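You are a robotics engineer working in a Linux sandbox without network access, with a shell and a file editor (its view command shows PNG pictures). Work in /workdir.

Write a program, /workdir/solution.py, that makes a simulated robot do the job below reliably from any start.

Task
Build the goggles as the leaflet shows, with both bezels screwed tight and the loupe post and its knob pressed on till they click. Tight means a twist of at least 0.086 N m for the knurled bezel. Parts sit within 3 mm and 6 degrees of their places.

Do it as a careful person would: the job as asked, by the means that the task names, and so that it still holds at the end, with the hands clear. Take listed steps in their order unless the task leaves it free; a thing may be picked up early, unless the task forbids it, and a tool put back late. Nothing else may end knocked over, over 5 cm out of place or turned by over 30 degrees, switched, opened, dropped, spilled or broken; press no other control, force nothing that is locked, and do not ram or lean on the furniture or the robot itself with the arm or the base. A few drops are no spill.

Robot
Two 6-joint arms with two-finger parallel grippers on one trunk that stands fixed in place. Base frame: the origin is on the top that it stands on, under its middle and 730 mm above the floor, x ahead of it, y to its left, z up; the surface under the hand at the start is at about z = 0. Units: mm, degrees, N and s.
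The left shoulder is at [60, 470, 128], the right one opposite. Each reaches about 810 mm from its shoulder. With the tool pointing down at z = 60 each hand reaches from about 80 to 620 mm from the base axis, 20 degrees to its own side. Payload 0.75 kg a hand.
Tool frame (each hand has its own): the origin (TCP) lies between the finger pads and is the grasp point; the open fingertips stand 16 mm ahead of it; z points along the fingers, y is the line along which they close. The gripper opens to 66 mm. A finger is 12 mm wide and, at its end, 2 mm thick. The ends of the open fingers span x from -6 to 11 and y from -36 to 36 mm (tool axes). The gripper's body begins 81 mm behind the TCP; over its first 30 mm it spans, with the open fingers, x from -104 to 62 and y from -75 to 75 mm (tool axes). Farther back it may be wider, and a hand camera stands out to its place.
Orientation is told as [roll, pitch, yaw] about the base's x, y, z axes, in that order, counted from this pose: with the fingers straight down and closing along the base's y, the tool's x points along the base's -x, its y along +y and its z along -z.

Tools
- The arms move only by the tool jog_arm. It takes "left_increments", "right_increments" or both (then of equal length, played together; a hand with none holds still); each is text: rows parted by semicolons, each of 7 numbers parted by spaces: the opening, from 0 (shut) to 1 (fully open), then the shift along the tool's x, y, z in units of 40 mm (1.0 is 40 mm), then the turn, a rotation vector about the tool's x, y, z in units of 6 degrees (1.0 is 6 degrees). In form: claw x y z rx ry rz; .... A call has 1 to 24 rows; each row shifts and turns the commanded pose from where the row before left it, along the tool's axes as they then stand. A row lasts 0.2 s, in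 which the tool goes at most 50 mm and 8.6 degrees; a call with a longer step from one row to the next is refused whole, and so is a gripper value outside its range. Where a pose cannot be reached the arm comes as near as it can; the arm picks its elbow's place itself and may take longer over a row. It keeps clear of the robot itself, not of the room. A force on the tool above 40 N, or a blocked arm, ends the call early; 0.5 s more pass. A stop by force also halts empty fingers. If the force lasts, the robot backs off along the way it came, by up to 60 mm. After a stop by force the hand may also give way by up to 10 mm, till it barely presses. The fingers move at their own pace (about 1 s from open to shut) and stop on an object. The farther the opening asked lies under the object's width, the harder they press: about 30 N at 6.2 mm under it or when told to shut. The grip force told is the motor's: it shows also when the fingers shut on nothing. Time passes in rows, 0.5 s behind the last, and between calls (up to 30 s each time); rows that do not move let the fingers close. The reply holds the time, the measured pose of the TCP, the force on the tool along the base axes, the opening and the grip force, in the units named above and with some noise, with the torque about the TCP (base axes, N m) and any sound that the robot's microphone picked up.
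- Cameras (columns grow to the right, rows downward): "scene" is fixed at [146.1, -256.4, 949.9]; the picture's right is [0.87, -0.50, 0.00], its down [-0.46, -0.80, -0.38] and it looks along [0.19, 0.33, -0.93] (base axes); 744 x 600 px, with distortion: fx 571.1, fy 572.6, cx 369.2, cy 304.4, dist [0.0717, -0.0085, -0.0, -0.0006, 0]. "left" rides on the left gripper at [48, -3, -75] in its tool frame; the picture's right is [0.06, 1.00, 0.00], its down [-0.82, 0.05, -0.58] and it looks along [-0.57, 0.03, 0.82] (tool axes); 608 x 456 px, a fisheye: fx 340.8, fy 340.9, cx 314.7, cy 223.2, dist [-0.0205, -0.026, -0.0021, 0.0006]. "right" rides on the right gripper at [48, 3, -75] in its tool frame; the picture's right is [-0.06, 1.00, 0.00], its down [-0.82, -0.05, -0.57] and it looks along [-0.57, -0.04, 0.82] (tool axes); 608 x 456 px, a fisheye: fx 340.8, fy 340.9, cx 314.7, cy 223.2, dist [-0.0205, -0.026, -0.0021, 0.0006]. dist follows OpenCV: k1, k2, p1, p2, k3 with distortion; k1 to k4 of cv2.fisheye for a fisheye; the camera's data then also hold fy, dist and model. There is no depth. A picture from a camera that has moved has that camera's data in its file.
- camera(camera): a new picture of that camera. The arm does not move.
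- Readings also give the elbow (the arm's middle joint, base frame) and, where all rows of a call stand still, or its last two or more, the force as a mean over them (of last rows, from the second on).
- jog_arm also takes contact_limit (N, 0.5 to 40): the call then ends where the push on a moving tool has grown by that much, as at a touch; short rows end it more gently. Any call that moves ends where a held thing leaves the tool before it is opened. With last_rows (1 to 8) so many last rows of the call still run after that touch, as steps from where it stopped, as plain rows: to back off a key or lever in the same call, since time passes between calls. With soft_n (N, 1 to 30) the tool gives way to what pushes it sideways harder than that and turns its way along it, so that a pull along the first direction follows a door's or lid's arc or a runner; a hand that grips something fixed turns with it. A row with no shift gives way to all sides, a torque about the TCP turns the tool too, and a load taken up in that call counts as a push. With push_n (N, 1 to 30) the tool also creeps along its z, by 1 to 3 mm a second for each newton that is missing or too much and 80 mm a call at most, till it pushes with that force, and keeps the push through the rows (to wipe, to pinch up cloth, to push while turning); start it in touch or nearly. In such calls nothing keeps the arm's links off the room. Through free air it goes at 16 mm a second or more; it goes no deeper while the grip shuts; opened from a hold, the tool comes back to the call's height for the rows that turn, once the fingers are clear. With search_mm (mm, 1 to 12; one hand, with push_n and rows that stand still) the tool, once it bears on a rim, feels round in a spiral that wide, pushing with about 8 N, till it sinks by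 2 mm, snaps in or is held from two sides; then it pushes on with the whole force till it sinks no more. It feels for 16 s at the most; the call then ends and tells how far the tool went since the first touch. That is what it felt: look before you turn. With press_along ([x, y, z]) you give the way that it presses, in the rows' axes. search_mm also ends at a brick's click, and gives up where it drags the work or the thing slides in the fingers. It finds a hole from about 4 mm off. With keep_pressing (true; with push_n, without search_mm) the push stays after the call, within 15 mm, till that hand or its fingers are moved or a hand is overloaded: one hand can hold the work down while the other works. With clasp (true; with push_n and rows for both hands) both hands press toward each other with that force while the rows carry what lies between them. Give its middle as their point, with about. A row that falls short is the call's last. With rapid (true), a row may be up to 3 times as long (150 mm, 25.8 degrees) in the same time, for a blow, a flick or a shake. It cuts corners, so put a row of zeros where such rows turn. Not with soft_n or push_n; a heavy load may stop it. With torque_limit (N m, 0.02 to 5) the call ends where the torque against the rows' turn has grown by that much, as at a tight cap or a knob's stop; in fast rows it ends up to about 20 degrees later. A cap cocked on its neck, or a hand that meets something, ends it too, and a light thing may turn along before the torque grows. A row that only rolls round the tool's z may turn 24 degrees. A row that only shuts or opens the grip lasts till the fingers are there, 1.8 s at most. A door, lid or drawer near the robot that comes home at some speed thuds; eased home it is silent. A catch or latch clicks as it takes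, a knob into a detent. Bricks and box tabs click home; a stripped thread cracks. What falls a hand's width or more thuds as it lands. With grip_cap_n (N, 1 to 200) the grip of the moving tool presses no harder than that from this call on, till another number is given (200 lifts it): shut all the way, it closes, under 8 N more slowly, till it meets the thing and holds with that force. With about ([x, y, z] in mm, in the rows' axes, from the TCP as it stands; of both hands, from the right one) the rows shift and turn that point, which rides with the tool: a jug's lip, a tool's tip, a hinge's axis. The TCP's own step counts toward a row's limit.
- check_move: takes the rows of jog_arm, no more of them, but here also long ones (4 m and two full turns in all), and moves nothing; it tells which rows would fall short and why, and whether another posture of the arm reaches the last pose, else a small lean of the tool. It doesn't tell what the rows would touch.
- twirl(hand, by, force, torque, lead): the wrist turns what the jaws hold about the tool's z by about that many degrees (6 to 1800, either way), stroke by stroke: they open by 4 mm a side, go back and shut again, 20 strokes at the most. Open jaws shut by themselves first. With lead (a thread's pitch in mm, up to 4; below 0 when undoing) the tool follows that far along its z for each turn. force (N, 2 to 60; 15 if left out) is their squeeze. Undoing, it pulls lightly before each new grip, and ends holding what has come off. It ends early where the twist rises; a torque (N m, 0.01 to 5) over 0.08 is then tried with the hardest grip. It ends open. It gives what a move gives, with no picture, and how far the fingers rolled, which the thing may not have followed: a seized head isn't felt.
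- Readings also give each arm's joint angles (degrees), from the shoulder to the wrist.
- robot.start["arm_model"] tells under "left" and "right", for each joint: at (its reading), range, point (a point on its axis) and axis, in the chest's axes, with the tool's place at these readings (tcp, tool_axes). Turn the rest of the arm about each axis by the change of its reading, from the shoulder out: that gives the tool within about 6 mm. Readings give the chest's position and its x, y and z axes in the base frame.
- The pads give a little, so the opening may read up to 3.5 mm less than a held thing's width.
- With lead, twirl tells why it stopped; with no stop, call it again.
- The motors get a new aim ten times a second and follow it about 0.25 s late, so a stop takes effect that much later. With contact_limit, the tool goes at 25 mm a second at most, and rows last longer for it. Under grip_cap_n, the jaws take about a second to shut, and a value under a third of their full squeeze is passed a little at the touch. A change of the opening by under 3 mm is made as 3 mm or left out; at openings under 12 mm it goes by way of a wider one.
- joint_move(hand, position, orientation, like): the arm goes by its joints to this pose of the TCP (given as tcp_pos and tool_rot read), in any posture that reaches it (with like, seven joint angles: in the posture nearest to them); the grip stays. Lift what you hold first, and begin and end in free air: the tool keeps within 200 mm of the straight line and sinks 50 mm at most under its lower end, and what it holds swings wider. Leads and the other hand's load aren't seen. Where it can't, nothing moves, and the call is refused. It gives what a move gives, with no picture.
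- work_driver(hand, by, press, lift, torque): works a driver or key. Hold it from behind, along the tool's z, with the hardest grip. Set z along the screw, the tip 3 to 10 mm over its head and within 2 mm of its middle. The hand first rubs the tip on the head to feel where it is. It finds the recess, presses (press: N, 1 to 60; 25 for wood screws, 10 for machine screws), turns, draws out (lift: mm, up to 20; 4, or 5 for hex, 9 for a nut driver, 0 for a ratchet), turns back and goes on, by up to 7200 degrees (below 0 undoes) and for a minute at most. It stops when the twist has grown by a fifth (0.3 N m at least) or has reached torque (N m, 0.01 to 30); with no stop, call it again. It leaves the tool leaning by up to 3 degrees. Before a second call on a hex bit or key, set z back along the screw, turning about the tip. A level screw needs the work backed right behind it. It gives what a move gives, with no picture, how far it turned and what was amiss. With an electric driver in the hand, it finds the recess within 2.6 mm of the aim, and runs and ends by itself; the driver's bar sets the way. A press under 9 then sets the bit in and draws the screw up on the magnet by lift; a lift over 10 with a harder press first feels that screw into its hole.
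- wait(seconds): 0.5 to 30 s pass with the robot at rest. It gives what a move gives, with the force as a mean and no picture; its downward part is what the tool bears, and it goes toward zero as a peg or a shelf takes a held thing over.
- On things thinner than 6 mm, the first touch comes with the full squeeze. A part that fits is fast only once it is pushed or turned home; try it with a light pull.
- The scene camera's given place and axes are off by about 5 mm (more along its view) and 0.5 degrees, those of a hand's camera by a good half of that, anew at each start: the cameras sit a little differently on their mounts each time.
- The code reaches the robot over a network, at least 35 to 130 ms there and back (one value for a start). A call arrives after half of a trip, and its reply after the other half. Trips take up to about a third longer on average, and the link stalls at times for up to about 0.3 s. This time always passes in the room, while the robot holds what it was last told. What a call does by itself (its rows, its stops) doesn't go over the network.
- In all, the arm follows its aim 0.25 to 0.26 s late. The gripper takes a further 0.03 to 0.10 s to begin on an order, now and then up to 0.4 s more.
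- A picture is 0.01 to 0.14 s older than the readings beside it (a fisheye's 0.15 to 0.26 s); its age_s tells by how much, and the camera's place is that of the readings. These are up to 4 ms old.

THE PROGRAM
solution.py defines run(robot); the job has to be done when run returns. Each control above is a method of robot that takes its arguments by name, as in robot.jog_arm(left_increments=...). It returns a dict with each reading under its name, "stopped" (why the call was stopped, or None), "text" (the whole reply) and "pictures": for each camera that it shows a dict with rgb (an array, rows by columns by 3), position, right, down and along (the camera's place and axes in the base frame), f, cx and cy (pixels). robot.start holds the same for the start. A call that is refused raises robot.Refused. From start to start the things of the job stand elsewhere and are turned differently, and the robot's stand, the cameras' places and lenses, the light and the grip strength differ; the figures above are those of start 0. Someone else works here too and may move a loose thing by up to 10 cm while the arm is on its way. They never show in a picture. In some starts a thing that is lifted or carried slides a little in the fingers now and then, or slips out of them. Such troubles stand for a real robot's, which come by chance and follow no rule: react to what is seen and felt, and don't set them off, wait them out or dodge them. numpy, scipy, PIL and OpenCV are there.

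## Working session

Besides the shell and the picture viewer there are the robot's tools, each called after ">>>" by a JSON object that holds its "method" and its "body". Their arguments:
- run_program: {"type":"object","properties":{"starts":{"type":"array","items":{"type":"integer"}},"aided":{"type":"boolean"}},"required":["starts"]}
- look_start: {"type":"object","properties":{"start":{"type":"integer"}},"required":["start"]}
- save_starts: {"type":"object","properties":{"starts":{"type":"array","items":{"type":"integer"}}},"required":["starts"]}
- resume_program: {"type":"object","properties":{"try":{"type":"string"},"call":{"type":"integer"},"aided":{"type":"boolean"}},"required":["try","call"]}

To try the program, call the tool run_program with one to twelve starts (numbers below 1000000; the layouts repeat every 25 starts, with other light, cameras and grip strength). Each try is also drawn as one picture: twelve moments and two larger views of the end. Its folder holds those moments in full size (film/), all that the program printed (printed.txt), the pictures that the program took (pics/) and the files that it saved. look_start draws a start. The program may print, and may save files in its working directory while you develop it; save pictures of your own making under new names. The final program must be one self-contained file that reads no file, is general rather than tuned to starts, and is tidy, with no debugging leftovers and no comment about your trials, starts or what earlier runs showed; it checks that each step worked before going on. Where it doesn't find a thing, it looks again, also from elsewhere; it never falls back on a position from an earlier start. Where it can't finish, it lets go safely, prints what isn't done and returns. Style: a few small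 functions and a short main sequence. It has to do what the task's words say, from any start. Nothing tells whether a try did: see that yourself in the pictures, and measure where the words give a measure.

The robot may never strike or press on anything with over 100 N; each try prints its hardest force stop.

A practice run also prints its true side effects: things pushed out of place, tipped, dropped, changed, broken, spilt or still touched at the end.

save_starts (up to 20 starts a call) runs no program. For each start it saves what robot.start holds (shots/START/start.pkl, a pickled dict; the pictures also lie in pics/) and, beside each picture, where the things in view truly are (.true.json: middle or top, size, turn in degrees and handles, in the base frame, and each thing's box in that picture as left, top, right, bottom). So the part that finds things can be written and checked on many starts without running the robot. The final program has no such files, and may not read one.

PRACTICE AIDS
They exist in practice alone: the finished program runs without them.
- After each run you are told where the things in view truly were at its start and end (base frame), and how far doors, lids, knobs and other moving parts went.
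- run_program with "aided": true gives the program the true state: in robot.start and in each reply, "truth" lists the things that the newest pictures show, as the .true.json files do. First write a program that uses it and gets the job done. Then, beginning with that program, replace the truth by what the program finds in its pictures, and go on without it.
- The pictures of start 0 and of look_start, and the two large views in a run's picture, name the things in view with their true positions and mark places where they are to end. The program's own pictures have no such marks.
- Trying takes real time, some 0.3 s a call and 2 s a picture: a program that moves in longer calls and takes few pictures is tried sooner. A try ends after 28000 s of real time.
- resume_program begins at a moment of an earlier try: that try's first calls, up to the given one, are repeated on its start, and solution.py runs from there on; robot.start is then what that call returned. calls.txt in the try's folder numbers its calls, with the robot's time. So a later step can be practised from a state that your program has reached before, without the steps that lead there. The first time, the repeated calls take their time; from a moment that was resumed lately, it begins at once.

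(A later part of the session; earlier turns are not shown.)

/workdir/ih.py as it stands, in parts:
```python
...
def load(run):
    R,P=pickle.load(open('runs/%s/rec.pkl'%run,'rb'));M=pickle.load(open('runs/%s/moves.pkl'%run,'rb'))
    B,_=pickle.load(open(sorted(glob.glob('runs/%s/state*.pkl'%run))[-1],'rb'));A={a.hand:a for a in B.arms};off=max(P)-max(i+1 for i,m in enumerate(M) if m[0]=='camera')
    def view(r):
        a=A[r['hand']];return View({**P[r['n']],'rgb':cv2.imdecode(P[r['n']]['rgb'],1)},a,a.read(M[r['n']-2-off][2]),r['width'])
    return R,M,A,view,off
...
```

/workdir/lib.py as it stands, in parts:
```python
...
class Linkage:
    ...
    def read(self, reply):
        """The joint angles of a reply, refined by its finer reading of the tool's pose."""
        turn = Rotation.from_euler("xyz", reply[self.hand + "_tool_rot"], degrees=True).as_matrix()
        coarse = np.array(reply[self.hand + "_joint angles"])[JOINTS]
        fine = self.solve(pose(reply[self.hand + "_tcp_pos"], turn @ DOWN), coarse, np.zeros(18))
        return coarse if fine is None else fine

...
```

```bash
cd /workdir; cat src/65_bench.py src/70_plan.py src/75_handle.py
```

```text
# ---------------------------------------------------------------- finding things

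STATIONS = [(290, 60, 190, 10, 0), (330, 100, 170, 85, 0), (390, 115, 200, 45, 5), (350, 110, 230, -55, -5),
            (350, 240, 230, 0, -5), (260, 90, 230, -90, -10), (150, 200, 240, 0, -15), (240, 110, 220, 140, 0)]
MIDDLE, EXTENT = (310, 50), (250, 370)
BOARD_BACK = 208
LOOSE, UPRIGHT = [50, 50, 8, 10, 10, 50], [50, 50, 0.2, 0.1, 0.1, 50]
LIKELY, CLOSE_BY = 0.45, 0.3


def sights(views):
    return [(view, view.camera()) for view in views]


def facing(views, shape, found):
    """The views that show a good share of the shape at that pose."""
    points = [place(inv(view.camera()) @ found, shape.points) for view in views]
    return [view for view, spots in zip(views, points) if norm(spots.mean(0)) < SIGHT and view.shows(spots).mean() > 0.5]


def follow(views, shape, guess, doubt):
    """Each view that shows the shape, with its pose in the camera's frame and its score."""
    guesses = [guess @ shift(rz=angle) for angle in grid((doubt / 3 * bool(shape.period), 0, 0), 3)[:, 0]]
    spread = [5, 5, 0.5 + doubt / 4, *[3 if shape.width > 25 else 1] * 2, 4]
    tracks = [(view, *track(sights([view]), shape, guesses, (doubt, doubt, 0), spread)) for view in facing(views, shape, guess)]
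    return sorted(((view, inv(view.camera()) @ found, score) for view, found, score in tracks), key=lambda item: -item[2])


def tint(view, shape, seen):
    """The colour of the shape's upper faces against that of its surroundings."""
    turn = np.exp(1j * np.linspace(0, 2 * np.pi, 24, endpoint=False))
    faces = np.vstack([np.c_[x + (r0 + r1) / 2 * turn.real, y + (r0 + r1) / 2 * turn.imag, [(z0 + z1) / 2] * 24]
                       for x, y, r0, z0, r1, z1 in shape.cones if r0 > r1 + 0.3])
    around = np.vstack([np.c_[radius * turn.real, radius * turn.imag, [0] * 24] for radius in (45, 60, 75)])
    own, rest = (view.colours(place(seen, points)) for points in (faces, around))
    return np.median(own, 0) - np.median(rest, 0) if len(own) and len(rest) else np.zeros(2)


def merit(part, view, seen, score):
    """The score of a match, less what its colour speaks against it."""
    stain = norm(tint(view, part.shape, seen) - part.tints, axis=1).min() if part.tints else 0
    return score - 0.25 * max(0, stain - 0.2)


def examine(part, views, spot, doubt):
    """How well the part matches the thing at spot, and its track in each view."""
    cores = follow(views, part.shape.core(), pose(spot), doubt)[:4]
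    if len(cores) < 2:
        return 0, []
    poses = [view.camera() @ seen for view, seen, _ in cores]
    aligned = [(view, pose(spot - found[:3, 3]) @ view.camera()) for (view, *_), found in zip(cores, poses)]
    guesses = turns(part.shape, pose(spot, poses[0][:3, :3]))
    found, _ = track(aligned[:1 if doubt > 10 else 4], part.shape, guesses, (1.5, 1.5, 0), [2, 2, 1, 3, 3, 4], starts=3)
    tracks = follow(views, part.shape, found, doubt)
    merits = sorted((merit(part, *item) for item in tracks), reverse=True)
    return np.mean(merits[:max(4, len(merits) * 2 // 3)]) if len(merits) > 1 else 0, tracks


def columns(shape, frame):
    """Upright cylinders (x, y, radius, top) that hold the shape at that pose."""
    return [(*place(frame, np.array([x, y, z]))[:2], radius, frame[2, 3] + z)
            for x, y, profile in shape.bodies for radius, z in profile]


class Bench:
    """The arms, the frame and the parts, with all that the cameras have told of them."""

    def __init__(self, robot):
        self.arms = [Arm(robot, hand) for hand in ("left", "right")]
        self.frame, self.parts = Part("frame", FRAME), leaflet()
        self.marks, self.stands, self.board = [], [(0, 0, 2000, TABLE_TOP)], pose((*MIDDLE, BOARD_TOP))

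    def make_way(self, arm):
        for other in self.arms:
            if other is not arm:
                other.park()

    def approach(self, arm, goal):
        self.make_way(arm)
        arm.reach(goal)

    def tour(self, number=0):
        """Takes pictures all over the table; each number does so from other places."""
        views, stations = [], STATIONS + number * np.array([-30, 25, 0, -25, 0])
        for arm in self.arms[::-1]:
            self.make_way(arm)
            arm.rise(SAFE_HEIGHT, 20)
            for x, y, z, yaw, tilt in stations:
                arm.jump(hand_pose((x, MIDDLE[1] + arm.side * y, z), -arm.side * yaw, tilt))
                views.append(arm.look())
        return views

    def survey(self):
        """Finds the frame and the parts, and with them the errors of the arms."""
        views = self.tour()
        for arm in self.arms:
            if arm.find_mount([view for view in views if view.arm is arm][::2]) < 0.6:
                raise Trouble(f"the {arm.hand} camera does not show the fingers")
        if not self.search(self.frame, views, MIDDLE, EXTENT, 40):
            views += self.tour(1)
        self.review(views, 20)
        if not self.search(self.frame, views, MIDDLE, EXTENT, 8):
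            raise Trouble("the frame is not to be seen")
        self.board = self.frame.mark.pose
        for doubt in (8, 5):
            for part in sorted(self.parts, key=lambda part: -len(part.shape.points)):
                if not part.mark:
                    self.search(part, views, MIDDLE, EXTENT, doubt)
            self.review(views, doubt / 2)
        self.stands += [(*part.mark.pose[:2, 3], 13 if part.thin else 9, PEDESTAL_TOP + 1)
                        for part in self.parts if part.mark and (part.thin or part.shape is POST)]
        bezels = [part for part in self.parts if part.shape is BEZEL and part.mark]
        for part, mark in zip(bezels, sorted((part.mark for part in bezels), key=lambda mark: -mark.pose[1, 3])):
            part.mark = mark

    def review(self, views, doubt):
        """Matches all things anew in all views, and fits the arms to them."""
        self.marks = []
        for part in (self.frame, *self.parts):
            if part.mark:
                self.note(part, part.mark.pose, follow(views, part.shape, part.mark.pose, doubt))
                if len(part.mark.sightings) < 2:
                    part.mark = None
        calibrate(self.arms, self.marks, 5)

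    def note(self, part, found, tracks=()):
        """Gives the part a new landmark, upright on a known level if it seems to be so."""
        level = BOARD_TOP if part is self.frame else min(LEVELS, key=lambda z: abs(z - found[2, 3]))
        if part is self.frame or abs(level - found[2, 3]) < 3 and (lean(found) < 6 or part.shape.width < 25):
            part.mark = Landmark(shift(*found[:2, 3], level, rz=heading(found)), UPRIGHT)
        else:
            part.mark = Landmark(found, LOOSE)
        self.marks.append(part.mark)
        for view, seen, score in tracks:
            if score > LIKELY:
                part.mark.add(view, part.shape, seen)

    def search(self, part, views, centre, half, doubt, levels=None):
        """Looks for the part all over these views, which may be off by doubt."""
        core, rated = Part("", part.shape.core(), part.tints), []
        taken = np.array(self.obstacles(part, stands=False) or [(0, 0, 0, 0)])
        for view, level in product(views, levels or [part.level]):
            for guess in scan(view, core.shape, np.r_[centre, level], half, 6):
                found, score = fit(sights([view]), core.shape, guess, [5, 5, doubt / 4, 4, 4, 1], reaches=(4, 3, 2, 1, 1))
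                free = (norm(taken[:, :2] - found[:2, 3], axis=1) > taken[:, 2] + 3).all()
                if score > LIKELY and free and (inv(self.board) @ found)[0, 3] < BOARD_BACK:
                    rated.append((merit(core, view, inv(view.camera()) @ found, score), found[:3, 3]))
        best, tracks = max((examine(part, views, spot, doubt) for spot in distinct(rated, 5)),
                           key=lambda result: result[0], default=(0, []))
        if best > LIKELY:
            mark = Landmark(tracks[0][0].camera() @ tracks[0][1], LOOSE)
            for view, seen, score in tracks:
                if score > LIKELY:
                    mark.add(view, part.shape, seen)
            calibrate(self.arms, self.marks + [mark], 5)
            self.note(part, mark.pose, tracks)
            calibrate(self.arms, self.marks)
        return best > LIKELY

    def locate(self, part):
        """Looks for a part whose place is not known."""
        for number in range(3):
            views = self.tour(number)
            if part is not self.frame and self.frame.mark:
                self.note(self.frame, self.frame.mark.pose, follow(views, self.frame.shape, self.frame.mark.pose, 3))
            if self.search(part, views, MIDDLE, EXTENT, 4, [BOARD_TOP] if part is self.frame else LEVELS):
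                return
        raise Trouble(f"the {part.name} is not to be seen")

    def see(self, view, part, cover=None, afresh=True):
        """The part's pose from close by; afresh forgets what earlier views have shown."""
        old = part.mark
        guesses = [old.pose @ shift(rz=angle) for angle in ((0, -3, 3, -6, 6) if part.shape.period else [0])]
        found, score = track(sights([view]), part.shape, guesses, (7, 7, 0), np.minimum(old.spread * 5, 3), cover, starts=2)
        if score < CLOSE_BY:
            part.mark = None
            raise Trouble(f"the {part.name} is not where it was")
        if afresh or norm(gap(old.pose, found)[:2]) > 1.5:
            self.note(part, found if old.spread[3] > 1 else shift(*found[:2, 3], old.pose[2, 3], rz=heading(found)))
        part.mark.add(view, part.shape, inv(view.camera()) @ found, cover)
        calibrate(self.arms, self.marks, 2)
        return part.mark.pose

    def seat(self, part, sits):
        """Notes where the part sits on the frame; None takes it off."""
        part.sits, part.mark = sits, None
        self.frame.shape = self.built()

    def built(self, but=None):
        """The shape of the frame with the parts that sit on it."""
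        return sum((part.shape.at(part.sits) for part in self.parts if part.sits is not None and part is not but), FRAME)

    def obstacles(self, but=None, stands=True):
        """Upright cylinders (x, y, radius, top) round all known things."""
        things = [part for part in (self.frame, *self.parts) if part.mark and part is not but]
        return (self.stands if stands else []) + [c for part in things for c in columns(part.shape, part.mark.pose)]
# ---------------------------------------------------------------- choosing a grasp

LEAFLET_FOOT, LEAFLET_SLANT = 208, 0.7


def room(points, obstacles):
    """The least distance from these points to upright cylinders."""
    x, y, radius, top = np.transpose(obstacles)[:, :, None]
    beside = np.hypot(points[:, 0] - x, points[:, 1] - y) - radius
    return np.hypot(np.maximum(beside, 0), np.maximum(points[:, 2] - top, 0)).min()


def hand_points(opening):
    """Points on the fingers and on the underside of the gripper's body."""
    fingers = [(x, side * (opening / 2 + y), 16 - h) for h in (0, 4, 8, 14, 22, 32, 45, 60) for side in (1, -1)
               for x in np.linspace(-1.7 - 0.35 * h, 8.9 + 0.18 * h, 4) for y in (0, 2 + 0.43 * h)]
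    return np.vstack([fingers, grid((83, 75, 0), 16.5) + (-21, 0, -81)])


def tips_at(point, yaw, tilt=0, pad=None):
    """The tool's pose that has the finger tips at point, pad along its x: near their lower corner if they lean."""
    pad = 3.3 + 0.13 * tilt if pad is None else pad
    return up(hand_pose(point, yaw, tilt) @ shift(-pad, 0, -16), 0.025 * tilt)


def grasp(part, yaw, tilt):
    """The tool's pose in the part's frame."""
    return tips_at(part.grip, yaw, tilt, 0.5 if part.shape is BEZEL else None)


def effort(bench, arm, tool, hand, obstacles):
    """How awkward a pose of the tool is: leaning, stretched, twisted or close to other things."""
    joints, points = arm.posture(up(tool, 45)), place(tool, hand)
    if joints is None or (place(inv(bench.board), points) @ (1, 0, -LEAFLET_SLANT)).max() > LEAFLET_FOOT:
        return np.inf
    strains = [(180 - lean(tool)) / 17, max(0, 40 - joints[2]) / 10, joints[5] / 80, max(0, 6 - room(points, obstacles)) / 1.1]
    return np.square(strains).sum()


def plan(bench, part, goal):
    """The easiest way to take the part and set it at goal: the arm, its grasp, and how the part is spun."""
    obstacles, hand = bench.obstacles(part), hand_points(min(part.width + 12, WIDEST))
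    least, way, known = np.inf, None, {}
    for tilt, arm, yaw in product([0] if part.shape is BEZEL else (0, 7, 14, 20, 26), bench.arms, range(0, 360, 12)):
        hold = grasp(part, yaw, tilt)
        taking = effort(bench, arm, part.mark.pose @ hold, hand, obstacles)
        for spin in range(0, 360, int(part.shape.period) or 12) if taking < least else ():
            key = tilt, arm, (yaw + spin) % 360
            if key not in known:
                known[key] = effort(bench, arm, goal @ shift(rz=spin) @ hold, hand, obstacles)
            if taking + known[key] < least:
                least, way = taking + known[key], (arm, hold, shift(rz=spin))
    return way


def free_spot(bench, part):
    """A clear place on the board that both arms reach; the part lies there as on its seat."""
    def clearance(spot):
        return min(room(place(spot, part.shape.points * (1, 1, 0)), bench.obstacles(part, stands=False)), 30)

    spots = [bench.board @ shift(x, y, rz=heading(part.seat)) @ pose(-np.multiply(part.grip, (0.5, 0, 0)))
             for x in (-80, 90) for y in (0, -40, 40, 80, 120)]
    return max(spots, key=clearance)
# ---------------------------------------------------------------- taking and placing a part

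def pick(bench, arm, part, hold):
    """Takes the part and lifts it; gives its pose in the tool's frame."""
    point, over = place(inv(hold), part.grip), part.shape.top - part.grip[2]
    arm.grip(max(part.width + 12, 24))
    bench.approach(arm, up(part.mark.pose @ hold, over + 22))
    above = up(bench.see(arm.look(), part) @ hold, min(over, 14) + 4)
    arm.glide(up(above, 2), 12)
    arm.settle(above, point, 1, 2, 4)
    found = bench.see(arm.look(), part, afresh=False)
    if not part.thin:
        arm.glide(up(found @ hold, 2), 5)
    arm.settle(found @ hold, point, 0.8, *((0.6, 0.8) if part.thin else (1.5, 1.5)))
    arm.grip(0)
    if not -4 < arm.width - part.width < 1.5:
        raise Trouble("it is not well between the fingers")
    held, part.mark = inv(arm.now()) @ found, None
    arm.rise(arm.now()[2, 3] + 25, 6)
    return in_hand(arm.look(), part, held)


def in_hand(view, part, held):
    """The part's pose in the tool's frame; between the pads it can only slide and pivot."""
    closing = held[1, :3]
    pivot = shift(*part.grip, rz=np.degrees(np.arctan2(-closing[0], closing[1])))
    guess = held @ pivot
    guess[1, 3] = 0
    sight, shape = [(view, view.arm.mount)], part.shape.at(inv(pivot))
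    found, score = track(sight, shape, [guess], (1, 0, 0), [1, 0.15, 0.05, 0.1, 0.1, 4 if shape.period else 0.1])
    slid, better = track(sight, shape, [guess @ shift(ry=angle) for angle in (0, -6, 6)], (3, 0, 3), [3, 0.15, 2, 0.5, 5, 4], starts=3)
    if better > score + 0.06:
        found, score = slid, better
    if score < CLOSE_BY:
        raise Trouble("it does not show between the fingers")
    return found @ inv(pivot)


def carry(bench, arm, part, held, goal):
    """Carries the part to goal, no higher than the things on the way make it."""
    start, obstacles = arm.now() @ held, np.array(bench.obstacles(part))
    line = np.linspace(place(start, part.grip), place(goal, part.grip), 40)
    sweep = norm((part.shape.points - part.grip)[:, :2], axis=1).max() + 25
    near = norm(line[:, None, :2] - obstacles[:, :2], axis=2).min(0) < obstacles[:, 2] + sweep
    height = max(obstacles[near, 3].max() + 15, goal[2, 3], start[2, 3])
    arm.rise(arm.now()[2, 3] + height - start[2, 3], 15)
    arm.glide(up(goal, height - goal[2, 3]) @ inv(held), 20)
    arm.glide(goal @ inv(held), 12)


def put_down(bench, arm, part, held, goal):
    carry(bench, arm, part, held, up(goal, 20))
    held = in_hand(arm.look(), part, held)
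    arm.glide(up(goal, 4) @ inv(held), 6)
    arm.settle(up(goal, 1) @ inv(held), place(held, part.grip), 0.8, 1.5, 1)
    arm.let_go()
    bench.note(part, goal)


def aim(bench, arm, part, held, entry):
    """Holds the part over its entry; gives its pose in the tool's frame, and the tool's pose at the entry."""
    carry(bench, arm, part, held, up(bench.frame.mark.pose @ entry, 18))
    view = arm.look()
    held = in_hand(view, part, held)
    cover = part.shape.at(inv(bench.frame.mark.pose) @ arm.now() @ held)
    goal = bench.see(view, bench.frame, cover) @ entry @ inv(held)
    arm.glide(up(goal, 7), 6)
    return held, goal


def sink(arm, floor):
    """Pushes the TCP down to that height, harder where it sticks."""
    force = 3
    while force < 10 and arm.now()[2, 3] > floor:
        before = arm.now()[2, 3]
        arm.push(force)
        force += 3 * (before - arm.now()[2, 3] < 2.5)


def click(arm):
    """Presses ever harder till something snaps home."""
    arm.heard = ""
    for force in range(6, 31, 3):
        arm.push(force)
        if "snap" in arm.heard or "click" in arm.heard:
            arm.push(force, 4)
            return True
    return False


def insert(bench, arm, part, held, spin):
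    """Sets the part into its seat; lenses and frets drop in from just over the rim."""
    depth = part.entry - part.seat[2, 3]
    for _ in range(4):
        held, goal = aim(bench, arm, part, held, up(part.seat @ spin, depth))
        foot = place(held, np.multiply(part.grip, (1, 1, 0)))
        if part.thin:
            return arm.settle(up(goal, 2), foot, 0.45, 1.2, 2.5)
        if arm.lower(goal, foot) or part.shape is KNOB:
            sink(arm, goal[2, 3] - depth + (2.5 if part.loupe else 4))
        if arm.now()[2, 3] < goal[2, 3] - 3.5:
            part.fast = part.shape is POST and click(arm)
            return
        arm.unload()
        arm.rise(arm.now()[2, 3] + 18)
    raise Trouble("it does not go in")


def bring(bench, part):
    """Takes a loose part to its seat, by way of a free spot if no one grasp serves for both."""
    for thing in (bench.frame, part):
        if not thing.mark:
            bench.locate(thing)
    if not plan(bench, part, bench.frame.mark.pose @ part.seat):
        spot = free_spot(bench, part)
        arm, hold, spin = plan(bench, part, spot) or give_up("it is out of reach")
        put_down(bench, arm, part, pick(bench, arm, part, hold), spot @ spin)
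    arm, hold, spin = plan(bench, part, bench.frame.mark.pose @ part.seat) or give_up("its seat is out of reach")
    origin = part.mark.pose
    held = pick(bench, arm, part, hold)
    try:
        insert(bench, arm, part, held, spin)
    except Trouble:
        arm.unload()
        if arm.holds():
            put_down(bench, arm, part, held, origin)
        raise
    bench.seat(part, part.seat @ spin)
    arm.let_go()
    return arm


def give_up(reason):
    raise Trouble(reason)
```

```bash
cd /workdir; cat src/80_finish.py src/90_main.py devrun.py; cat sal.py; cat lg.sh
```

```text
# ---------------------------------------------------------------- checking and fastening a part

STROKE = 200


def easiest(bench, arms, tools, opening):
    """The arm and the one of these poses of the tool that it takes with the least effort."""
    hand, obstacles = hand_points(opening), bench.obstacles(bench.frame)
    cost, arm, tool = min(((effort(bench, arm, tool, hand, obstacles), arm, tool) for arm in arms for tool in tools),
                          key=lambda way: way[0])
    return (arm, tool) if cost < np.inf else give_up("the frame is out of reach")


def inspect(bench, part, arm=None):
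    """Looks at a seated part from two sides, and notes how it sits."""
    if not bench.frame.mark:
        bench.locate(bench.frame)
    if arm is None:
        spot = place(bench.frame.mark.pose @ part.seat, np.multiply(part.grip, (1, 1, 0)) + (0, 0, part.shape.top + 25))
        arm, tool = easiest(bench, bench.arms, [tips_at(spot, yaw, tilt) for yaw in range(0, 360, 30) for tilt in (0, 15)], WIDEST)
        bench.approach(arm, tool)
    arm.rise(bench.frame.mark.pose[2, 3] + max(bench.frame.shape.top + 28, part.entry + 45))
    arm.grip(WIDEST)
    views = [arm.look()]
    arm.roll(80 * arm.side * np.sign(arm.joints[5] + 0.01))
    views.append(arm.look())
    bench.frame.shape, pivot = bench.built(part), pose(part.grip)
    for view in views:
        frame = bench.see(view, bench.frame, part.shape.at(part.sits), afresh=view is views[0])
    shape, guess = part.shape.at(inv(pivot)), part.seat @ pivot
    play, slant = (2.5, 4) if part.width > 40 else (0.4, 1)
    found, score = track(sights(views), shape, turns(shape, up(frame @ guess, 2)), (play, play, 3.5), [play, play, 3, slant, slant, 4],
                         bench.frame.shape.at(inv(guess)), starts=4)
    bench.seat(part, inv(frame) @ found @ inv(pivot) if score > CLOSE_BY else None)
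    if part.sits is None:
        raise Trouble("it is not on its seat")


def pinch(bench, spot, yaw, opening, width):
    """Closes the fingers to width about a spot of the frame, which shifts what lies there to its middle."""
    frame = bench.frame.mark.pose
    arm, tool = easiest(bench, bench.arms, [frame @ tips_at(spot, yaw + flip, tilt) for flip in (0, 180) for tilt in (0, 8, 16)], opening)
    arm.grip(opening)
    bench.approach(arm, up(tool, 30))
    tool = bench.see(arm.look(), bench.frame) @ inv(frame) @ tool
    arm.glide(up(tool, 6), 6)
    arm.settle(tool, (3.3, 0, 16), 0.4, 0.6, 0.6)
    arm.grip(width, 8)
    arm.grip(opening)
    return arm


def straighten(bench, part):
    """Nudges a lens or a fret into its cup, or swings a loupe to its place."""
    for _ in range(4):
        beside, height, slant, turn = part.miss()
        if part.loupe and abs(turn) > 2.5:
            ring = 2 * part.shape.bodies[0][2][0][0]
            arm = pinch(bench, place(part.seat, (0, 0, 1.8)), heading(part.seat), WIDEST, ring - 1)
        elif part.thin and (slant > 3.5 or height > 1.8 or beside > 1.1):
            x, y = (part.sits[:2, 3] - part.seat[:2, 3]) - 10 * part.sits[:2, 2]
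            arm = pinch(bench, (*part.seat[:2, 3], RIM + 0.8), np.degrees(np.arctan2(y, x)) + 90, 60, part.width - 1)
        else:
            return
        inspect(bench, part, arm)


def pin_strap(bench, arm):
    """Holds the frame down by the strap's end on that arm's side, with the shut fingers leaning in."""
    tool = bench.frame.mark.pose @ tips_at((0, CUP_SPAN / 2 + 108 * arm.side, 0.5), -65 * arm.side, 40, 8.9)
    arm.grip(0)
    arm.reach(up(tool, 70) @ shift(z=-60))
    arm.glide(up(tool, 15))
    arm.settle(up(tool, 6), (8.9, 0, 16), 2, 3, 6)
    rest = arm.load
    for force in (7, 7, 9):
        arm.push(force, keep_pressing=True)
        if arm.load - rest > 4 and (inv(tool) @ arm.now())[2, 3] > -3:
            return
    raise Trouble("the frame cannot be held down")


def brace(bench, arm, holder, hold):
    """Has the holder pin the frame while the arm waits over hold (frame's axes); gives hold as it lies then."""
    bench.approach(arm, up(bench.frame.mark.pose @ hold, 40))
    pin_strap(bench, holder)
    return bench.see(arm.look(), bench.frame) @ hold


def stroke(arm):
    """Turns the bezel on by one stroke; tells whether it then withstands a firm twist."""
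    start, arm.opening, tight = arm.joints[5], 0, False
    arm.roll(STROKE, 12, torque_limit=0.15, grip_cap_n=10)
    if arm.stopped:
        arm.grip(WIDEST)
        arm.unload()
        arm.grip(0)
        twist, angle = arm.twist, arm.joints[5]
        arm.roll(3, 0.7)
        tight = abs(arm.twist - twist) > 0.15 and abs(arm.joints[5] - angle) < 1.9
    arm.opening = WIDEST
    arm.roll(0 if tight else arm.side * (arm.joints[5] - start), grip_cap_n=200)
    return tight


def tighten(bench, part):
    """Screws a bezel down while the other hand holds the frame."""
    frame, spot = bench.frame.mark.pose, place(part.seat, (0, 0, 2.5))
    arm, holder = bench.arms if spot[1] > CUP_SPAN / 2 else bench.arms[::-1]
    arm.grip(WIDEST)
    tool = brace(bench, arm, holder, tips_at(spot, arm.bearing(place(frame, spot)) - heading(frame) + STROKE / 2, 0, 0.5))
    arm.glide(up(tool, 18))
    arm.settle(up(tool, 17), (0.5, 0, 16), 1, 2, 4)
    arm.glide(up(tool, 2), 5)
    for _ in range(7):
        arm.settle(tool, (0.5, 0, 16), 1, 2, 3)
        part.fast = stroke(arm)
        if part.fast:
            break
    arm.rise(arm.now()[2, 3] + 35)
    holder.unload()
    holder.park()
    inspect(bench, part, arm)
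    part.fast = part.fast and part.miss()[1] < 2.8


def press(bench, part):
    """Presses the post or the knob home with the finger tips, while the other hand keeps the frame from tipping."""
    frame, (holder, arm) = bench.frame.mark.pose, bench.arms
    spot = (*LUG, part.sits[2, 3] + (part.grip[2] if part.shape is POST else part.shape.top + 1))
    _, tool = easiest(bench, [arm], [frame @ tips_at(spot, yaw, tilt) for yaw in range(0, 360, 30) for tilt in (0, 10)], 24)
    arm.grip(30)
    tool = brace(bench, arm, holder, inv(frame) @ tool)
    arm.glide(up(tool, 6), 8)
    arm.settle(tool, (3.3, 0, 16), 0.6, 1, 2.5)
    arm.grip(0)
    part.fast = click(arm)
    arm.unload()
    if part.shape is KNOB:
        arm.rise(arm.now()[2, 3] + 15)
    arm.let_go()
    holder.unload()
    holder.park()
    inspect(bench, part, arm)
# ---------------------------------------------------------------- the job

def done(part):
    if part.sits is None:
        return False
    beside, height, slant, turn = part.miss()
    if part.loupe:
        return abs(turn) < 3
    if part.thin:
        return beside < 2 and height < 2.5 and slant < 4
    return part.fast and beside < 2.5 and height < 2.8


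def install(bench, part):
    inspect(bench, part, bring(bench, part) if part.sits is None else None)
    if part.thin or part.loupe:
        straighten(bench, part)
    elif not part.fast:
        (tighten if part.shape is BEZEL else press)(bench, part)


def clear_hands(bench):
    for arm in bench.arms:
        try:
            arm.let_go()
        except Trouble as trouble:
            print(f"{arm.hand} hand: {trouble}")


def persist(bench, part, attempts=8):
    """Works on the part till it is done; tells whether it is."""
    for _ in range(attempts):
        try:
            install(bench, part)
        except Trouble as trouble:
            print(f"{part.name}: {trouble}")
            clear_hands(bench)
        if done(part):
            return True
    return False


def run(robot):
    bench = Bench(robot)
    try:
        bench.survey()
        for part in bench.parts + [part for part in bench.parts if part.loupe]:
            if not persist(bench, part):
                break
    except Trouble as trouble:
        print(trouble)
    for arm in bench.arms:
        try:
            arm.park()
        except Trouble as trouble:
            print(trouble)
    missing = [part.name for part in bench.parts if not done(part)]
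    print("Not done: " + ", ".join(missing) if missing else "The goggles are built.")
"""dev: runs lib.run with logging, crops and saved states"""
from dev import *
import re,traceback,copy
LOG=open('log.txt','a');SH=[];REC=[];G={}
def say(*a): print(G['r'].n,*[np.round(x,2) if isinstance(x,(float,np.floating)) else x for x in a],file=LOG,flush=True)
def show(v,items,text,half=45,at=(0,0,0)):
    C=v.camera();it=[(i[0],inv(C)@i[1],*i[2:]) for i in items];c=place(it[0][1],np.array(at,float))
    cv2.imwrite('c%04d_%s.jpg'%(v.n,text.split()[0]),np.hstack([label(overlay(v,it,c,half,320),'%d %s'%(v.n,text)),overlay(v,[],c,half,320)]))
def patch(owner,name):
    old=getattr(owner,name)
    def deco(f): setattr(owner,name,lambda *a,**k:f(old,*a,**k))
    return deco
@patch(lib,'track')
def _(old,*a,**k):
    G['track']=o=old(*a,**k);G['args']=a;return o
@patch(Arm,'look')
def _(old,a):
    v=old(a);v.n=G['r'].n;return v
@patch(Arm,'take')
def _(old,a,reply):
    old(a,reply);a.reply={k:v for k,v in reply.items() if k.startswith(a.hand+'_')}
    if reply.get('stopped') or reply.get('heard') or 'reach' in reply.get('text',''): say('  !',a.hand,reply.get('stopped'),reply.get('heard'),[l for l in reply['text'].split('\n') if 'reach' in l])
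def rec(kind,part,v,T,s): REC.append(dict(kind=kind,name=part.name,n=v.n,hand=v.arm.hand,mount=v.arm.mount,camera=v.camera(),width=v.width,seen=inv(v.camera())@T,score=s,sits={p.name:p.sits for p in G['b'].parts},held=G.get('held')))
@patch(Bench,'see')
def _(old,b,v,part,cover=None,afresh=True):
    was=part.mark.pose
    try: T=old(b,v,part,cover,afresh)
    finally:
        F,s=G['track'];show(v,[(part.shape,F,cover)],'see %s %.2f'%(part.name,s),90 if part is b.frame else 45,(0,39,25) if part is b.frame else np.multiply(part.grip,.6))
        if not part.mark: say(' LOST',part.name,s)
    say(' see',part.name,s,'moved',gap(was,T),'own',gap(T,F)[:5]);rec('see',part,v,T,s);return T
@patch(lib,'in_hand')
def _(old,v,part,held):
    try: H=old(v,part,held)
    finally: s=G['track'][1]
    g=pose(part.grip);say(' inhand',s,'w',v.width,gap(held@g,H@g),'at',place(H,part.grip));T=v.arm.tool(v.joints)@H
    show(v,[(part.shape,T)],'held %s %.2f'%(part.name,s),45,np.multiply(part.grip,.6));rec('held',part,v,T,s);G['held']=(part.name,v.n,inv(v.camera())@T);return H
@patch(Arm,'settle')
def _(old,a,goal,P,*tol):
    n=G['r'].n
    try: old(a,goal,P,*tol)
    finally: say('  settle',G['r'].n-n,place(a.now(),P)-place(goal,P),'ang',gap(goal,a.now())[3:],'F',a.load)
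@patch(Arm,'lower')
def _(old,a,goal,P):
    n=G['r'].n;o=old(a,goal,P);say('  lower',o,G['r'].n-n,place(a.now(),P)-place(goal,P),'ang',gap(goal,a.now())[3:],'F',a.load);return o
@patch(Arm,'push')
def _(old,a,force,*r,**k):
    z=a.now()[:3,3];old(a,force,*r,**k);say('  push',force,'went',a.now()[:3,3]-z,'F',a.load)
@patch(lib,'plan')
def _(old,b,part,goal):
    t=time.time();w=old(b,part,goal)
    say(' plan',part.name,w and (w[0].hand,'tilt %.0f'%(180-lean(w[1])),'yaws %.0f %.0f'%(wrap(heading(part.mark.pose@w[1])+180),wrap(heading(goal@w[2]@w[1])+180))),'%.0fs'%(time.time()-t));return w
@patch(lib,'inspect')
def _(old,b,part,arm=None):
    old(b,part,arm);T,s=G['track'];say(' INSPECT',part.name,s,np.array(part.miss()),gap(part.seat@pose(part.grip),part.sits@pose(part.grip))[:5])
    for v,_ in G['args'][0]:
        S=T@inv(pose(part.grip));show(v,[(part.shape,S)],'sits %s %.2f'%(part.name,s),45,np.multiply(part.grip,.6));rec('sits',part,v,S,s)
@patch(lib,'pinch')
def _(old,b,*a):
    say(' PINCH',*a);return old(b,*a)
@patch(lib,'stroke')
def _(old,a):
    o=old(a);say('  stroke',o);return o
@patch(Arm,'roll')
def _(old,a,angle,*r,**k):
    j,t=a.joints[5],a.twist;old(a,angle,*r,**k)
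    if a.opening==0: say('  roll',angle,'went',a.joints[5]-j,'Mz',t,a.twist,'w',a.width,'F',a.load)
@patch(Bench,'locate')
def _(old,b,part):
    say(' LOCATE',part.name);old(b,part);say('  found',part.mark.pose[:3,3],lean(part.mark.pose),len(part.mark.sightings))
@patch(Bench,'survey')
def _(old,b):
    old(b);say('survey',*['%s %s'%(p.name[:7],p.mark and np.rint(p.mark.pose[:3,3]).astype(int)) for p in (b.frame,*b.parts)]);say(*[a.errors[6:12] for a in b.arms])
@patch(lib,'clear_hands')
def _(old,b):
    say('TROUBLE',traceback.format_exc().strip().split('\n')[-1]);old(b)
def start_no(): return int(re.search(r'start(\d+)',os.getcwd()).group(1))
@patch(lib,'persist')
def _(old,b,part,*a):
    G['b']=b;k=b.parts.index(part)
    if k<G.get('first',0) and not G.get('again') or k>G.get('last',99): return True
    G['again']=True;r=G['r']
    for arm in b.arms: arm.robot=None
    pickle.dump((b,r.n),open('state%d%s.pkl'%(k,'' if part.sits is None else 'b'),'wb'))
    for arm in b.arms: arm.robot=r
    say('==',k,part.name,'t=%.0f'%(time.time()-G['t0']));o=old(b,part,*a);say('DONE' if o else 'FAILED',part.name);return o
def run(robot,resume=None,first=0,last=99):
    G.update(t0=time.time(),first=first,last=last)
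    if resume:
        b,n=pickle.load(open('/workdir/runs/%s/state%d.pkl'%(resume,first),'rb'));G['r']=r=Rec(robot,n)
        fresh=leaflet()
        for p,q in zip(b.parts,fresh): p.shape,p.tints,p.seat,p.entry,p.grip,p.width=q.shape,q.tints,q.seat,q.entry,q.grip,q.width
        b.frame.shape=b.built()
        for a in b.arms: a.robot=r
        b.survey=lambda:delattr(b,'survey');lib.Bench=lambda robot:b
    else: G['r']=r=Rec(robot)
    n0=r.n
    try: lib.run(r)
    finally:
        lib.Bench=Bench;say('END t=%.0f'%(time.time()-G['t0']));pickle.dump((REC,{n0+i+1:x[2]['pictures'][x[1]['camera']] for i,x in enumerate(r.log) if x[0]=='camera'}),open('rec.pkl','wb'))
        pickle.dump([(k,kw,{a:b for a,b in x.items() if a!='pictures'}) for k,kw,x in r.log],open('moves.pkl','wb'))
from dev import *
def tours(run):
    R,P=pickle.load(open('runs/%s/rec.pkl'%run,'rb'));M=pickle.load(open('runs/%s/moves.pkl'%run,'rb'))
    B,_=pickle.load(open(sorted(glob.glob('runs/%s/state*.pkl'%run))[-1],'rb'));A={a.hand:a for a in B.arms};T=[];last=-99
    for n in sorted(P):
        if M[n-3][0]!='joint_move' or M[n-2][0]!='jog_arm': continue
        a=A[M[n-1][1]['camera']];r=M[n-2][2]
        if n-last>8: T.append([])
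        last=n;T[-1].append(lambda n=n,a=a,r=r:View({**P[n],'rgb':cv2.imdecode(P[n]['rgb'],1)},a,a.read(r),r[a.hand+'_gripper_width']))
    return B,[t for t in T if len(t)>=12]
def contrast(view):
    small=np.uint8(cv2.resize(view.rgb,None,fx=.25,fy=.25,interpolation=cv2.INTER_AREA))
    ground=cv2.resize(cv2.medianBlur(small,35),None,fx=4,fy=4)
    logs=np.log((view.rgb+10)/(ground+10.))
    return np.minimum(np.ptp(logs,axis=2)/.3+abs(logs.mean(2))/1.5,1)
def clutter(views):
    spots=grid((*EXTENT,0),3)+(*MIDDLE,15);total,count=np.zeros((2,len(spots)))
    for v in views:
        X=place(inv(v.camera()),spots);ok=v.shows(X)&(norm(X,axis=1)<SIGHT);c,r=np.rint(v.pixels(X[ok])).astype(int).T
        total[ok]+=contrast(v)[r,c];count[ok]+=1
    return spots,np.where(count>1,total/(count+1e-9),np.nan).reshape(2*(EXTENT[1]//3)+1,-1)
if __name__=='__main__':
  ims=[]
  for run in sys.argv[1:]:
    B,T=tours(run);print(run,[len(t) for t in T]);maps=[clutter([f() for f in t])[1] for t in T[:3]]
    row=[maps[0],maps[1]]+[2*cv2.GaussianBlur(np.nan_to_num(m-maps[0]),(0,0),1.5) for m in maps[1:]]
    while len(row)<4: row.append(0*row[0])
    ims+=[cv2.resize(np.uint8(255*np.clip(np.nan_to_num(m,nan=.2),0,1)).T[::-1,::-1],None,fx=1.8,fy=1.8) for m in row]
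  sheet(ims,4)
#!/bin/bash
# lg.sh run [from] [to] [grep]
awk -v a=${2:-0} -v b=${3:-99999} '$1>=a && $1<=b' /workdir/runs/$1/log.txt | grep -E "${4:-.}" | sed 's/  */ /g;s/\[ /[/g;s/ \]/]/g;s/; the commanded pose is now the measured one//'
```

```bash
cd /workdir; cat dev.py cs.py; ls shots/3 shots/3/pics; python - <<'P'
import json,glob
for s in range(0,25,3):
    j=json.load(open(glob.glob(f'shots/{s}/pics/*scene.json')[0])); print(s,j['position'],[round(x,2) for x in j['along']],j['f'],j.get('dist'))
print(open(glob.glob('shots/3/pics/*scene.true.json')[0]).read()[:1500].replace('\n','').replace('  ',''))
P
grep -h PINCH runs/03[345]*/log.txt | sed 's/  */ /g' | cut -c1-90 | head -40; nproc
```

```text
import sys,pickle,time,glob,json,os
sys.path.insert(0,'/workdir')
from lib import *
import lib
np.set_printoptions(precision=2,suppress=True,linewidth=200)
def overlay(view,items,centre=None,half=None,size=500,raw=None):
    """items: (shape, seen pose[, cover]); crop about camera-frame point centre, half in mm; rotated 180"""
    if centre is None: c=np.array([304,228.]);h=304
    else: c=view.pixels(np.array(centre,float));h=half*341/norm(centre)
    k=size/(2*h);M=np.array([[-k,0,size/2+k*c[0]],[0,-k,size/2+k*c[1]]])
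    im=cv2.warpAffine(np.uint8(view.rgb if raw is None else raw)[:,:,::-1],M,(size,size),flags=cv2.INTER_CUBIC)
    for it in items:
        sh,T=it[:2];eye=inv(T)[:3,3];P,D=sh.edges(eye)
        if len(it)>2 and it[2]: P=P[~it[2].hides(P,eye)]
        X=place(T,P);ok=view.shows(X)
        for u,o in zip(view.pixels(X)@M[:,:2].T+M[:,2],ok): cv2.circle(im,tuple(np.rint(u*8).astype(int).tolist()),7,(255,255,0) if o else (255,0,255),-1,cv2.LINE_AA,3)
    return im
def sheet(ims,cols,path='/workdir/pics/m.png'):
    ims=list(ims)
    while len(ims)%cols: ims.append(0*ims[0])
    cv2.imwrite(path,np.vstack([np.hstack(ims[i:i+cols]) for i in range(0,len(ims),cols)]))
def label(im,s):
    cv2.putText(im,s,(4,14),0,.45,(0,0,0),3);cv2.putText(im,s,(4,14),0,.45,(255,255,255),1);return im
class Rec:
    """robot proxy that records calls"""
    def __init__(s,robot,n0=0): s._r=robot;s.start=robot.start;s.Refused=robot.Refused;s.log=[];s.n=n0
    def __getattr__(s,k):
        f=getattr(s._r,k)
        def g(**kw):
            t=time.time();r=f(**kw);r['real']=time.time()-t;s.n+=1;s.log.append((k,kw,pack(r)));return r
        return g
    def dump(s,path='calls.pkl'): pickle.dump((pack(s.start),s.log),open(path,'wb'))
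def pack(r):
    r={k:v for k,v in r.items() if k not in('left','right','scene')}
    if r.get('pictures'): r['pictures']={h:{**p,'rgb':cv2.imencode('.png',p['rgb'])[1]} for h,p in r['pictures'].items()}
    return r
def unpack(r):
    if r.get('pictures'): r={**r,'pictures':{h:{**p,'rgb':cv2.imdecode(p['rgb'],1)} for h,p in r['pictures'].items()}}
    return r
class Replay:
    class Refused(Exception): pass
    def __init__(s,path): st,s.log=pickle.load(open(path,'rb'));s.start=unpack(st);s.n=0
    def __getattr__(s,k):
        def g(**kw):
            if s.n>=len(s.log) or s.log[s.n][0]!=k: raise EOFError('replay ends at %d'%s.n)
            s.n+=1;return unpack(s.log[s.n-1][2])
        return g
def truth(n):
    T={}
    for c in ['scene','left','right']:
        for t in json.load(open(f'/workdir/shots/{n%25}/pics/000_{c}.true.json'))['things']:
            if 'size' in t: T[t['name'],tuple(t['centre'])]=t
    return list(T.values())
import sys,glob,cv2
sys.path.insert(0,'/workdir')
from dev import sheet
d=sys.argv[1];F=[f for p in sys.argv[2:] for f in sorted(glob.glob('/workdir/runs/%s/c%s*.jpg'%(d,p if '*' in p or '[' in p else p.zfill(4))))]
sheet([cv2.imread(f) for f in F],3 if len(F)>4 else 2)
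shots/3:
pics
start.pkl

shots/3/pics:
000_left.json
000_left.png
000_left.true.json
000_right.json
000_right.png
000_right.true.json
000_scene.json
000_scene.png
000_scene.true.json
0 [146.1, -256.4, 949.9] [0.19, 0.33, -0.93] 571.1 [0.0717, -0.0085, -0.0, -0.0006, 0]
3 [-78.3, 171.5, 989.0] [0.41, -0.11, -0.9] 788.5 [0.0717, -0.0085, -0.0, -0.0006, 0]
6 [53.8, 794.6, 364.0] [0.39, -0.88, -0.28] 753.3 [0.0717, -0.0085, -0.0, -0.0006, 0]
9 [-582.1, 1267.8, 1592.0] [0.41, -0.6, -0.69] 797.6 [0.0717, -0.0085, -0.0, -0.0006, 0]
12 [-97.4, 377.1, 816.6] [0.41, -0.45, -0.79] 662.9 [0.0717, -0.0085, -0.0, -0.0006, 0]
15 [-128.7, 416.6, 774.4] [0.45, -0.5, -0.75] 720.7 [0.0717, -0.0085, -0.0, -0.0006, 0]
18 [-290.1, -507.8, 446.5] [0.69, 0.61, -0.38] 797.6 [0.0717, -0.0085, -0.0, -0.0006, 0]
21 [-206.5, -439.5, 1170.0] [0.39, 0.38, -0.84] 797.6 [0.0717, -0.0085, -0.0, -0.0006, 0]
24 [-635.5, -1196.8, 1589.9] [0.46, 0.58, -0.67] 797.6 [0.0717, -0.0085, -0.0, -0.0006, 0]
{"time_s": 0.0, "things": [{"name": "goggle frame", "centre": [325.0, 33.0, 27.0], "size": [272.0, 58.0, 36.0], "yaw": -90.0, "tilt": 0, "foot_top_z": [9.0, 45.0], "box": [286, 295, 486, 371]}, {"name": "green lens", "centre": [350.0, -182.0, 21.0], "size": [48.0, 48.0, 4.0], "yaw": -90.0, "tilt": 0, "foot_top_z": [19.0, 23.0], "box": [514, 262, 549, 293]}, {"name": "orange lens", "centre": [415.0, 203.0, 21.0], "size": [48.0, 48.0, 4.0], "yaw": -90.0, "tilt": 0, "foot_top_z": [19.0, 23.0], "box": [231, 289, 266, 321]}, {"name": "copper cog fret", "centre": [415.0, -127.0, 21.0], "size": [48.0, 48.0, 3.0], "yaw": -90.0, "tilt": 0, "foot_top_z": [19.0, 22.0], "box": [461, 233, 496, 262]}, {"name": "silver cross fret", "centre": [350.0, 248.0, 21.0], "size": [48.0, 48.0, 3.0], "yaw": -90.0, "tilt": 0, "foot_top_z":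 [19.0, 22.0], "box": [206, 340, 244, 374]}, {"name": "large loupe", "centre": [449.0, 49.0, 15.0], "size": [67.0, 34.0, 12.0], "yaw": -74.0, "tilt": 0, "foot_top_z": [9.0, 21.0], "box": [329, 243, 372, 277]}, {"name": "small loupe", "centre": [331.0, 322.0, 15.0], "size": [62.0, 24.0, 12.0], "yaw": -77.0, "tilt": 0, "foot_top_z": [9.0, 21.0], "box": [149, 371, 197, 403]}, {"name": "knurled bezel", "centre": [250.0, 250.0, 15.0], "size": [59.0, 59.0, 12.0], "yaw": 171.0, "tilt": 0, "foot_top_z": [9.0, 21.0], "box": [216, 406, 264, 454]}, {"name": "knurled bezel", "centre": [130.0, -92.0, 6.0], "size": [59.0, 59.0, 12.0], "yaw": 135.0, "tilt": 0, "foot_top_z": [0.0, 12
665 PINCH [53.11 -6.99 54.8 ] -135.0 66 23.2
604 PINCH [-0. 0.01 42.8 ] -60.0 66 33.2
176 PINCH (np.float64(0.0), np.float64(78.0), 36.8) 124.63 60 46.4
537 PINCH [-0. 0.01 42.8 ] -60.0 66 33.2
166 PINCH (np.float64(0.0), np.float64(78.0), 36.8) -4.49 60 46.4
186 PINCH (np.float64(0.0), np.float64(78.0), 36.8) 4.34 60 46.4
227 PINCH (np.float64(0.0), np.float64(0.0), 36.8) 158.98 60 46.6
261 PINCH (np.float64(0.0), np.float64(0.0), 36.8) 219.86 60 46.6
622 PINCH [-0. 0.01 42.8 ] -60.0 66 33.2
671 PINCH [53.11 -6.99 54.8 ] -135.0 66 23.2
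229 PINCH (np.float64(0.0), np.float64(78.0), 36.8) 114.6 60 46.4
251 PINCH (np.float64(0.0), np.float64(78.0), 36.8) 117.04 60 46.4
270 PINCH (np.float64(0.0), np.float64(78.0), 36.8) 124.64 60 46.4
2
```

```bash
cd /workdir; ls runs | tail -14; ls runs/035_start30 | grep -v '^c0' | head -30; ls runs/035_start30/film; grep -h "INSPECT c" runs/03[345]*/log.txt | sed 's/  */ /g' | cut -c1-110 | head -60
```

```text
034_start2
034_start9
035_start16
035_start17
035_start19
035_start22
035_start24
035_start25
035_start26
035_start28
035_start29
035_start30
035_start32
035_start35
calls.txt
film
film.png
log.txt
moves.pkl
pics
printed.txt
rec.pkl
solution.py
state0.pkl
state1.pkl
00_0s.png
01_22s.png
02_79s.png
03_100s.png
04_127s.png
05_159s.png
06_221s.png
07_274s.png
08_338s.png
09_434s.png
10_567s.png
11_711s.png
183 INSPECT cog fret 0.75 [ 0.06 -0.96 0.79 0.34] [-0.05 0.03 -0.96 -0.74 0.28]
219 INSPECT cross fret 0.82 [ 0.1 -0.44 0.84 -0.17] [-0.04 -0.09 -0.44 -0.12 -0.93]
174 INSPECT cog fret 0.75 [ 0.45 -0.88 0.87 0.53] [-0.45 0.08 -0.88 -0.83 0.26]
215 INSPECT cross fret 0.74 [ 0.23 -0.49 1.43 -0.58] [-0.23 0.05 -0.49 -0.83 -1.35]
166 INSPECT cog fret 0.78 [ 0.31 -0.36 1.15 0.38] [ 0.26 -0.18 -0.36 -0.97 0.62]
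203 INSPECT cross fret 0.77 [0.3 0.32 1.01 0.14] [ 0.12 -0.27 0.32 0.66 -0.91]
159 INSPECT cog fret 0.75 [ 0.44 0.06 1.28 -0.06] [ 0.39 0.19 0.06 -0.73 -1.06]
201 INSPECT cross fret 0.82 [0.51 0.71 1.86 0.07] [ 0.05 0.51 0.71 1.59 -1.31]
170 INSPECT cog fret 0.74 [0.17 0.13 1.14 0.04] [-0.04 0.16 0.13 -0.22 1.11]
206 INSPECT cross fret 0.8 [ 0.36 0.63 0.92 -0.19] [-0.32 0.16 0.63 0.9 0.19]
166 INSPECT cog fret 0.75 [ 0.39 -0.16 1.02 0.21] [-0.19 -0.34 -0.16 -0.65 0.79]
203 INSPECT cross fret 0.8 [ 0.06 -0.35 1.01 -0.14] [ 0.06 0. -0.35 0.1 -1.12]
176 INSPECT cog fret 0.8 [1.19 0.48 2.31 5.93] [ 0.97 0.69 0.48 1.13 -2.02]
212 INSPECT cog fret 0.77 [ 0.68 -0.51 1.22 5.45] [-0.15 -0.66 -0.51 -0.45 -1.13]
254 INSPECT cross fret 0.78 [ 0.13 0.05 0.44 -0.19] [ 0.04 -0.13 0.05 -0.35 -0.26]
183 INSPECT cog fret 0.71 [ 0.09 -0.25 1.91 0.41] [-0.06 -0.07 -0.25 1.8 0.65]
226 INSPECT cross fret 0.8 [0.36 0.51 1.67 0.07] [-0.13 0.33 0.51 0.89 -1.63]
179 INSPECT cog fret 0.76 [ 0.29 -0.37 0.68 -0.29] [ 0.1 0.27 -0.37 -0.68 -0.03]
222 INSPECT cross fret 0.75 [0.11 1.08 0.52 0.02] [-0.04 -0.1 1.08 0.41 -0.41]
184 INSPECT cog fret 0.76 [ 0.45 -0.5 1.26 -0.73] [ 0.25 0.37 -0.5 -0.39 -1.2 ]
225 INSPECT cross fret 0.68 [1.04 1.58 2.29 0.29] [-0.65 0.81 1.58 2.27 0.33]
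187 INSPECT cog fret 0.72 [ 0.27 0.38 1.52 -0.29] [-0.06 -0.27 0.38 0.33 1.59]
233 INSPECT cross fret 0.78 [ 0.13 -0.42 0.74 -0.1 ] [-0.11 0.07 -0.42 -0.64 -0.51]
166 INSPECT cog fret 0.77 [ 1.54 1.03 3.28 -0.26] [-0.09 -1.53 1.03 -3.25 0.4 ]
186 INSPECT cog fret 0.79 [ 1.54 2.17 3.09 -0.2 ] [-0.05 -1.54 2.17 -2.85 -1.18]
259 INSPECT cross fret 0.82 [0.42 0.57 0.85 0.38] [ 0.42 -0.03 0.57 0.73 0.42]
330 INSPECT cog fret 0.73 [ 0.16 -0.21 1.55 1.15] [-0.07 0.14 -0.21 0.71 1.38]
367 INSPECT cross fret 0.78 [0.16 0.23 1.45 0.42] [ 0.07 0.14 0.23 1.31 -0.94]
185 INSPECT cog fret 0.69 [ 0.7 -0.63 0.96 -0.35] [ 0.49 0.49 -0.63 0.86 -0.42]
223 INSPECT cross fret 0.79 [ 0.43 -0.17 0.88 -0.11] [ 0.39 -0.18 -0.17 0.11 -0.97]
169 INSPECT cog fret 0.77 [ 0.49 -0.19 0.88 -0.24] [ 0.43 -0.25 -0.19 -0.84 0.24]
206 INSPECT cross fret 0.77 [ 0.08 0.84 0.07 -0.18] [-0.05 -0.06 0.84 -0.05 0.05]
229 INSPECT cog fret 0.77 [ 2.39 1.88 3.25 -7.89] [ 2.17 0.98 1.88 -0.37 -3.41]
251 INSPECT cog fret 0.78 [ 2.03 1.88 3.28 -8.12] [ 1.77 0.98 1.88 -0.72 -3.38]
270 INSPECT cog fret 0.75 [ 1.61 2.25 2.63 -8.07] [ 1.37 0.84 2.25 0.65 -2.7 ]
295 INSPECT cog fret 0.8 [ 0.12 0.84 1.57 -7.8 ] [ 0.12 -0.02 0.84 -0.96 -1.34]
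349 INSPECT cross fret 0.73 [0.13 0.84 0.9 0.21] [-0.05 0.11 0.84 0.85 -0.29]
171 INSPECT cog fret 0.72 [ 0.06 -0.23 1.39 5.86] [-0.03 -0.05 -0.23 1.29 -0.53]
211 INSPECT cross fret 0.74 [0.3 0.82 1.24 0.1 ] [ 0.01 -0.3 0.82 0.88 -0.88]
```

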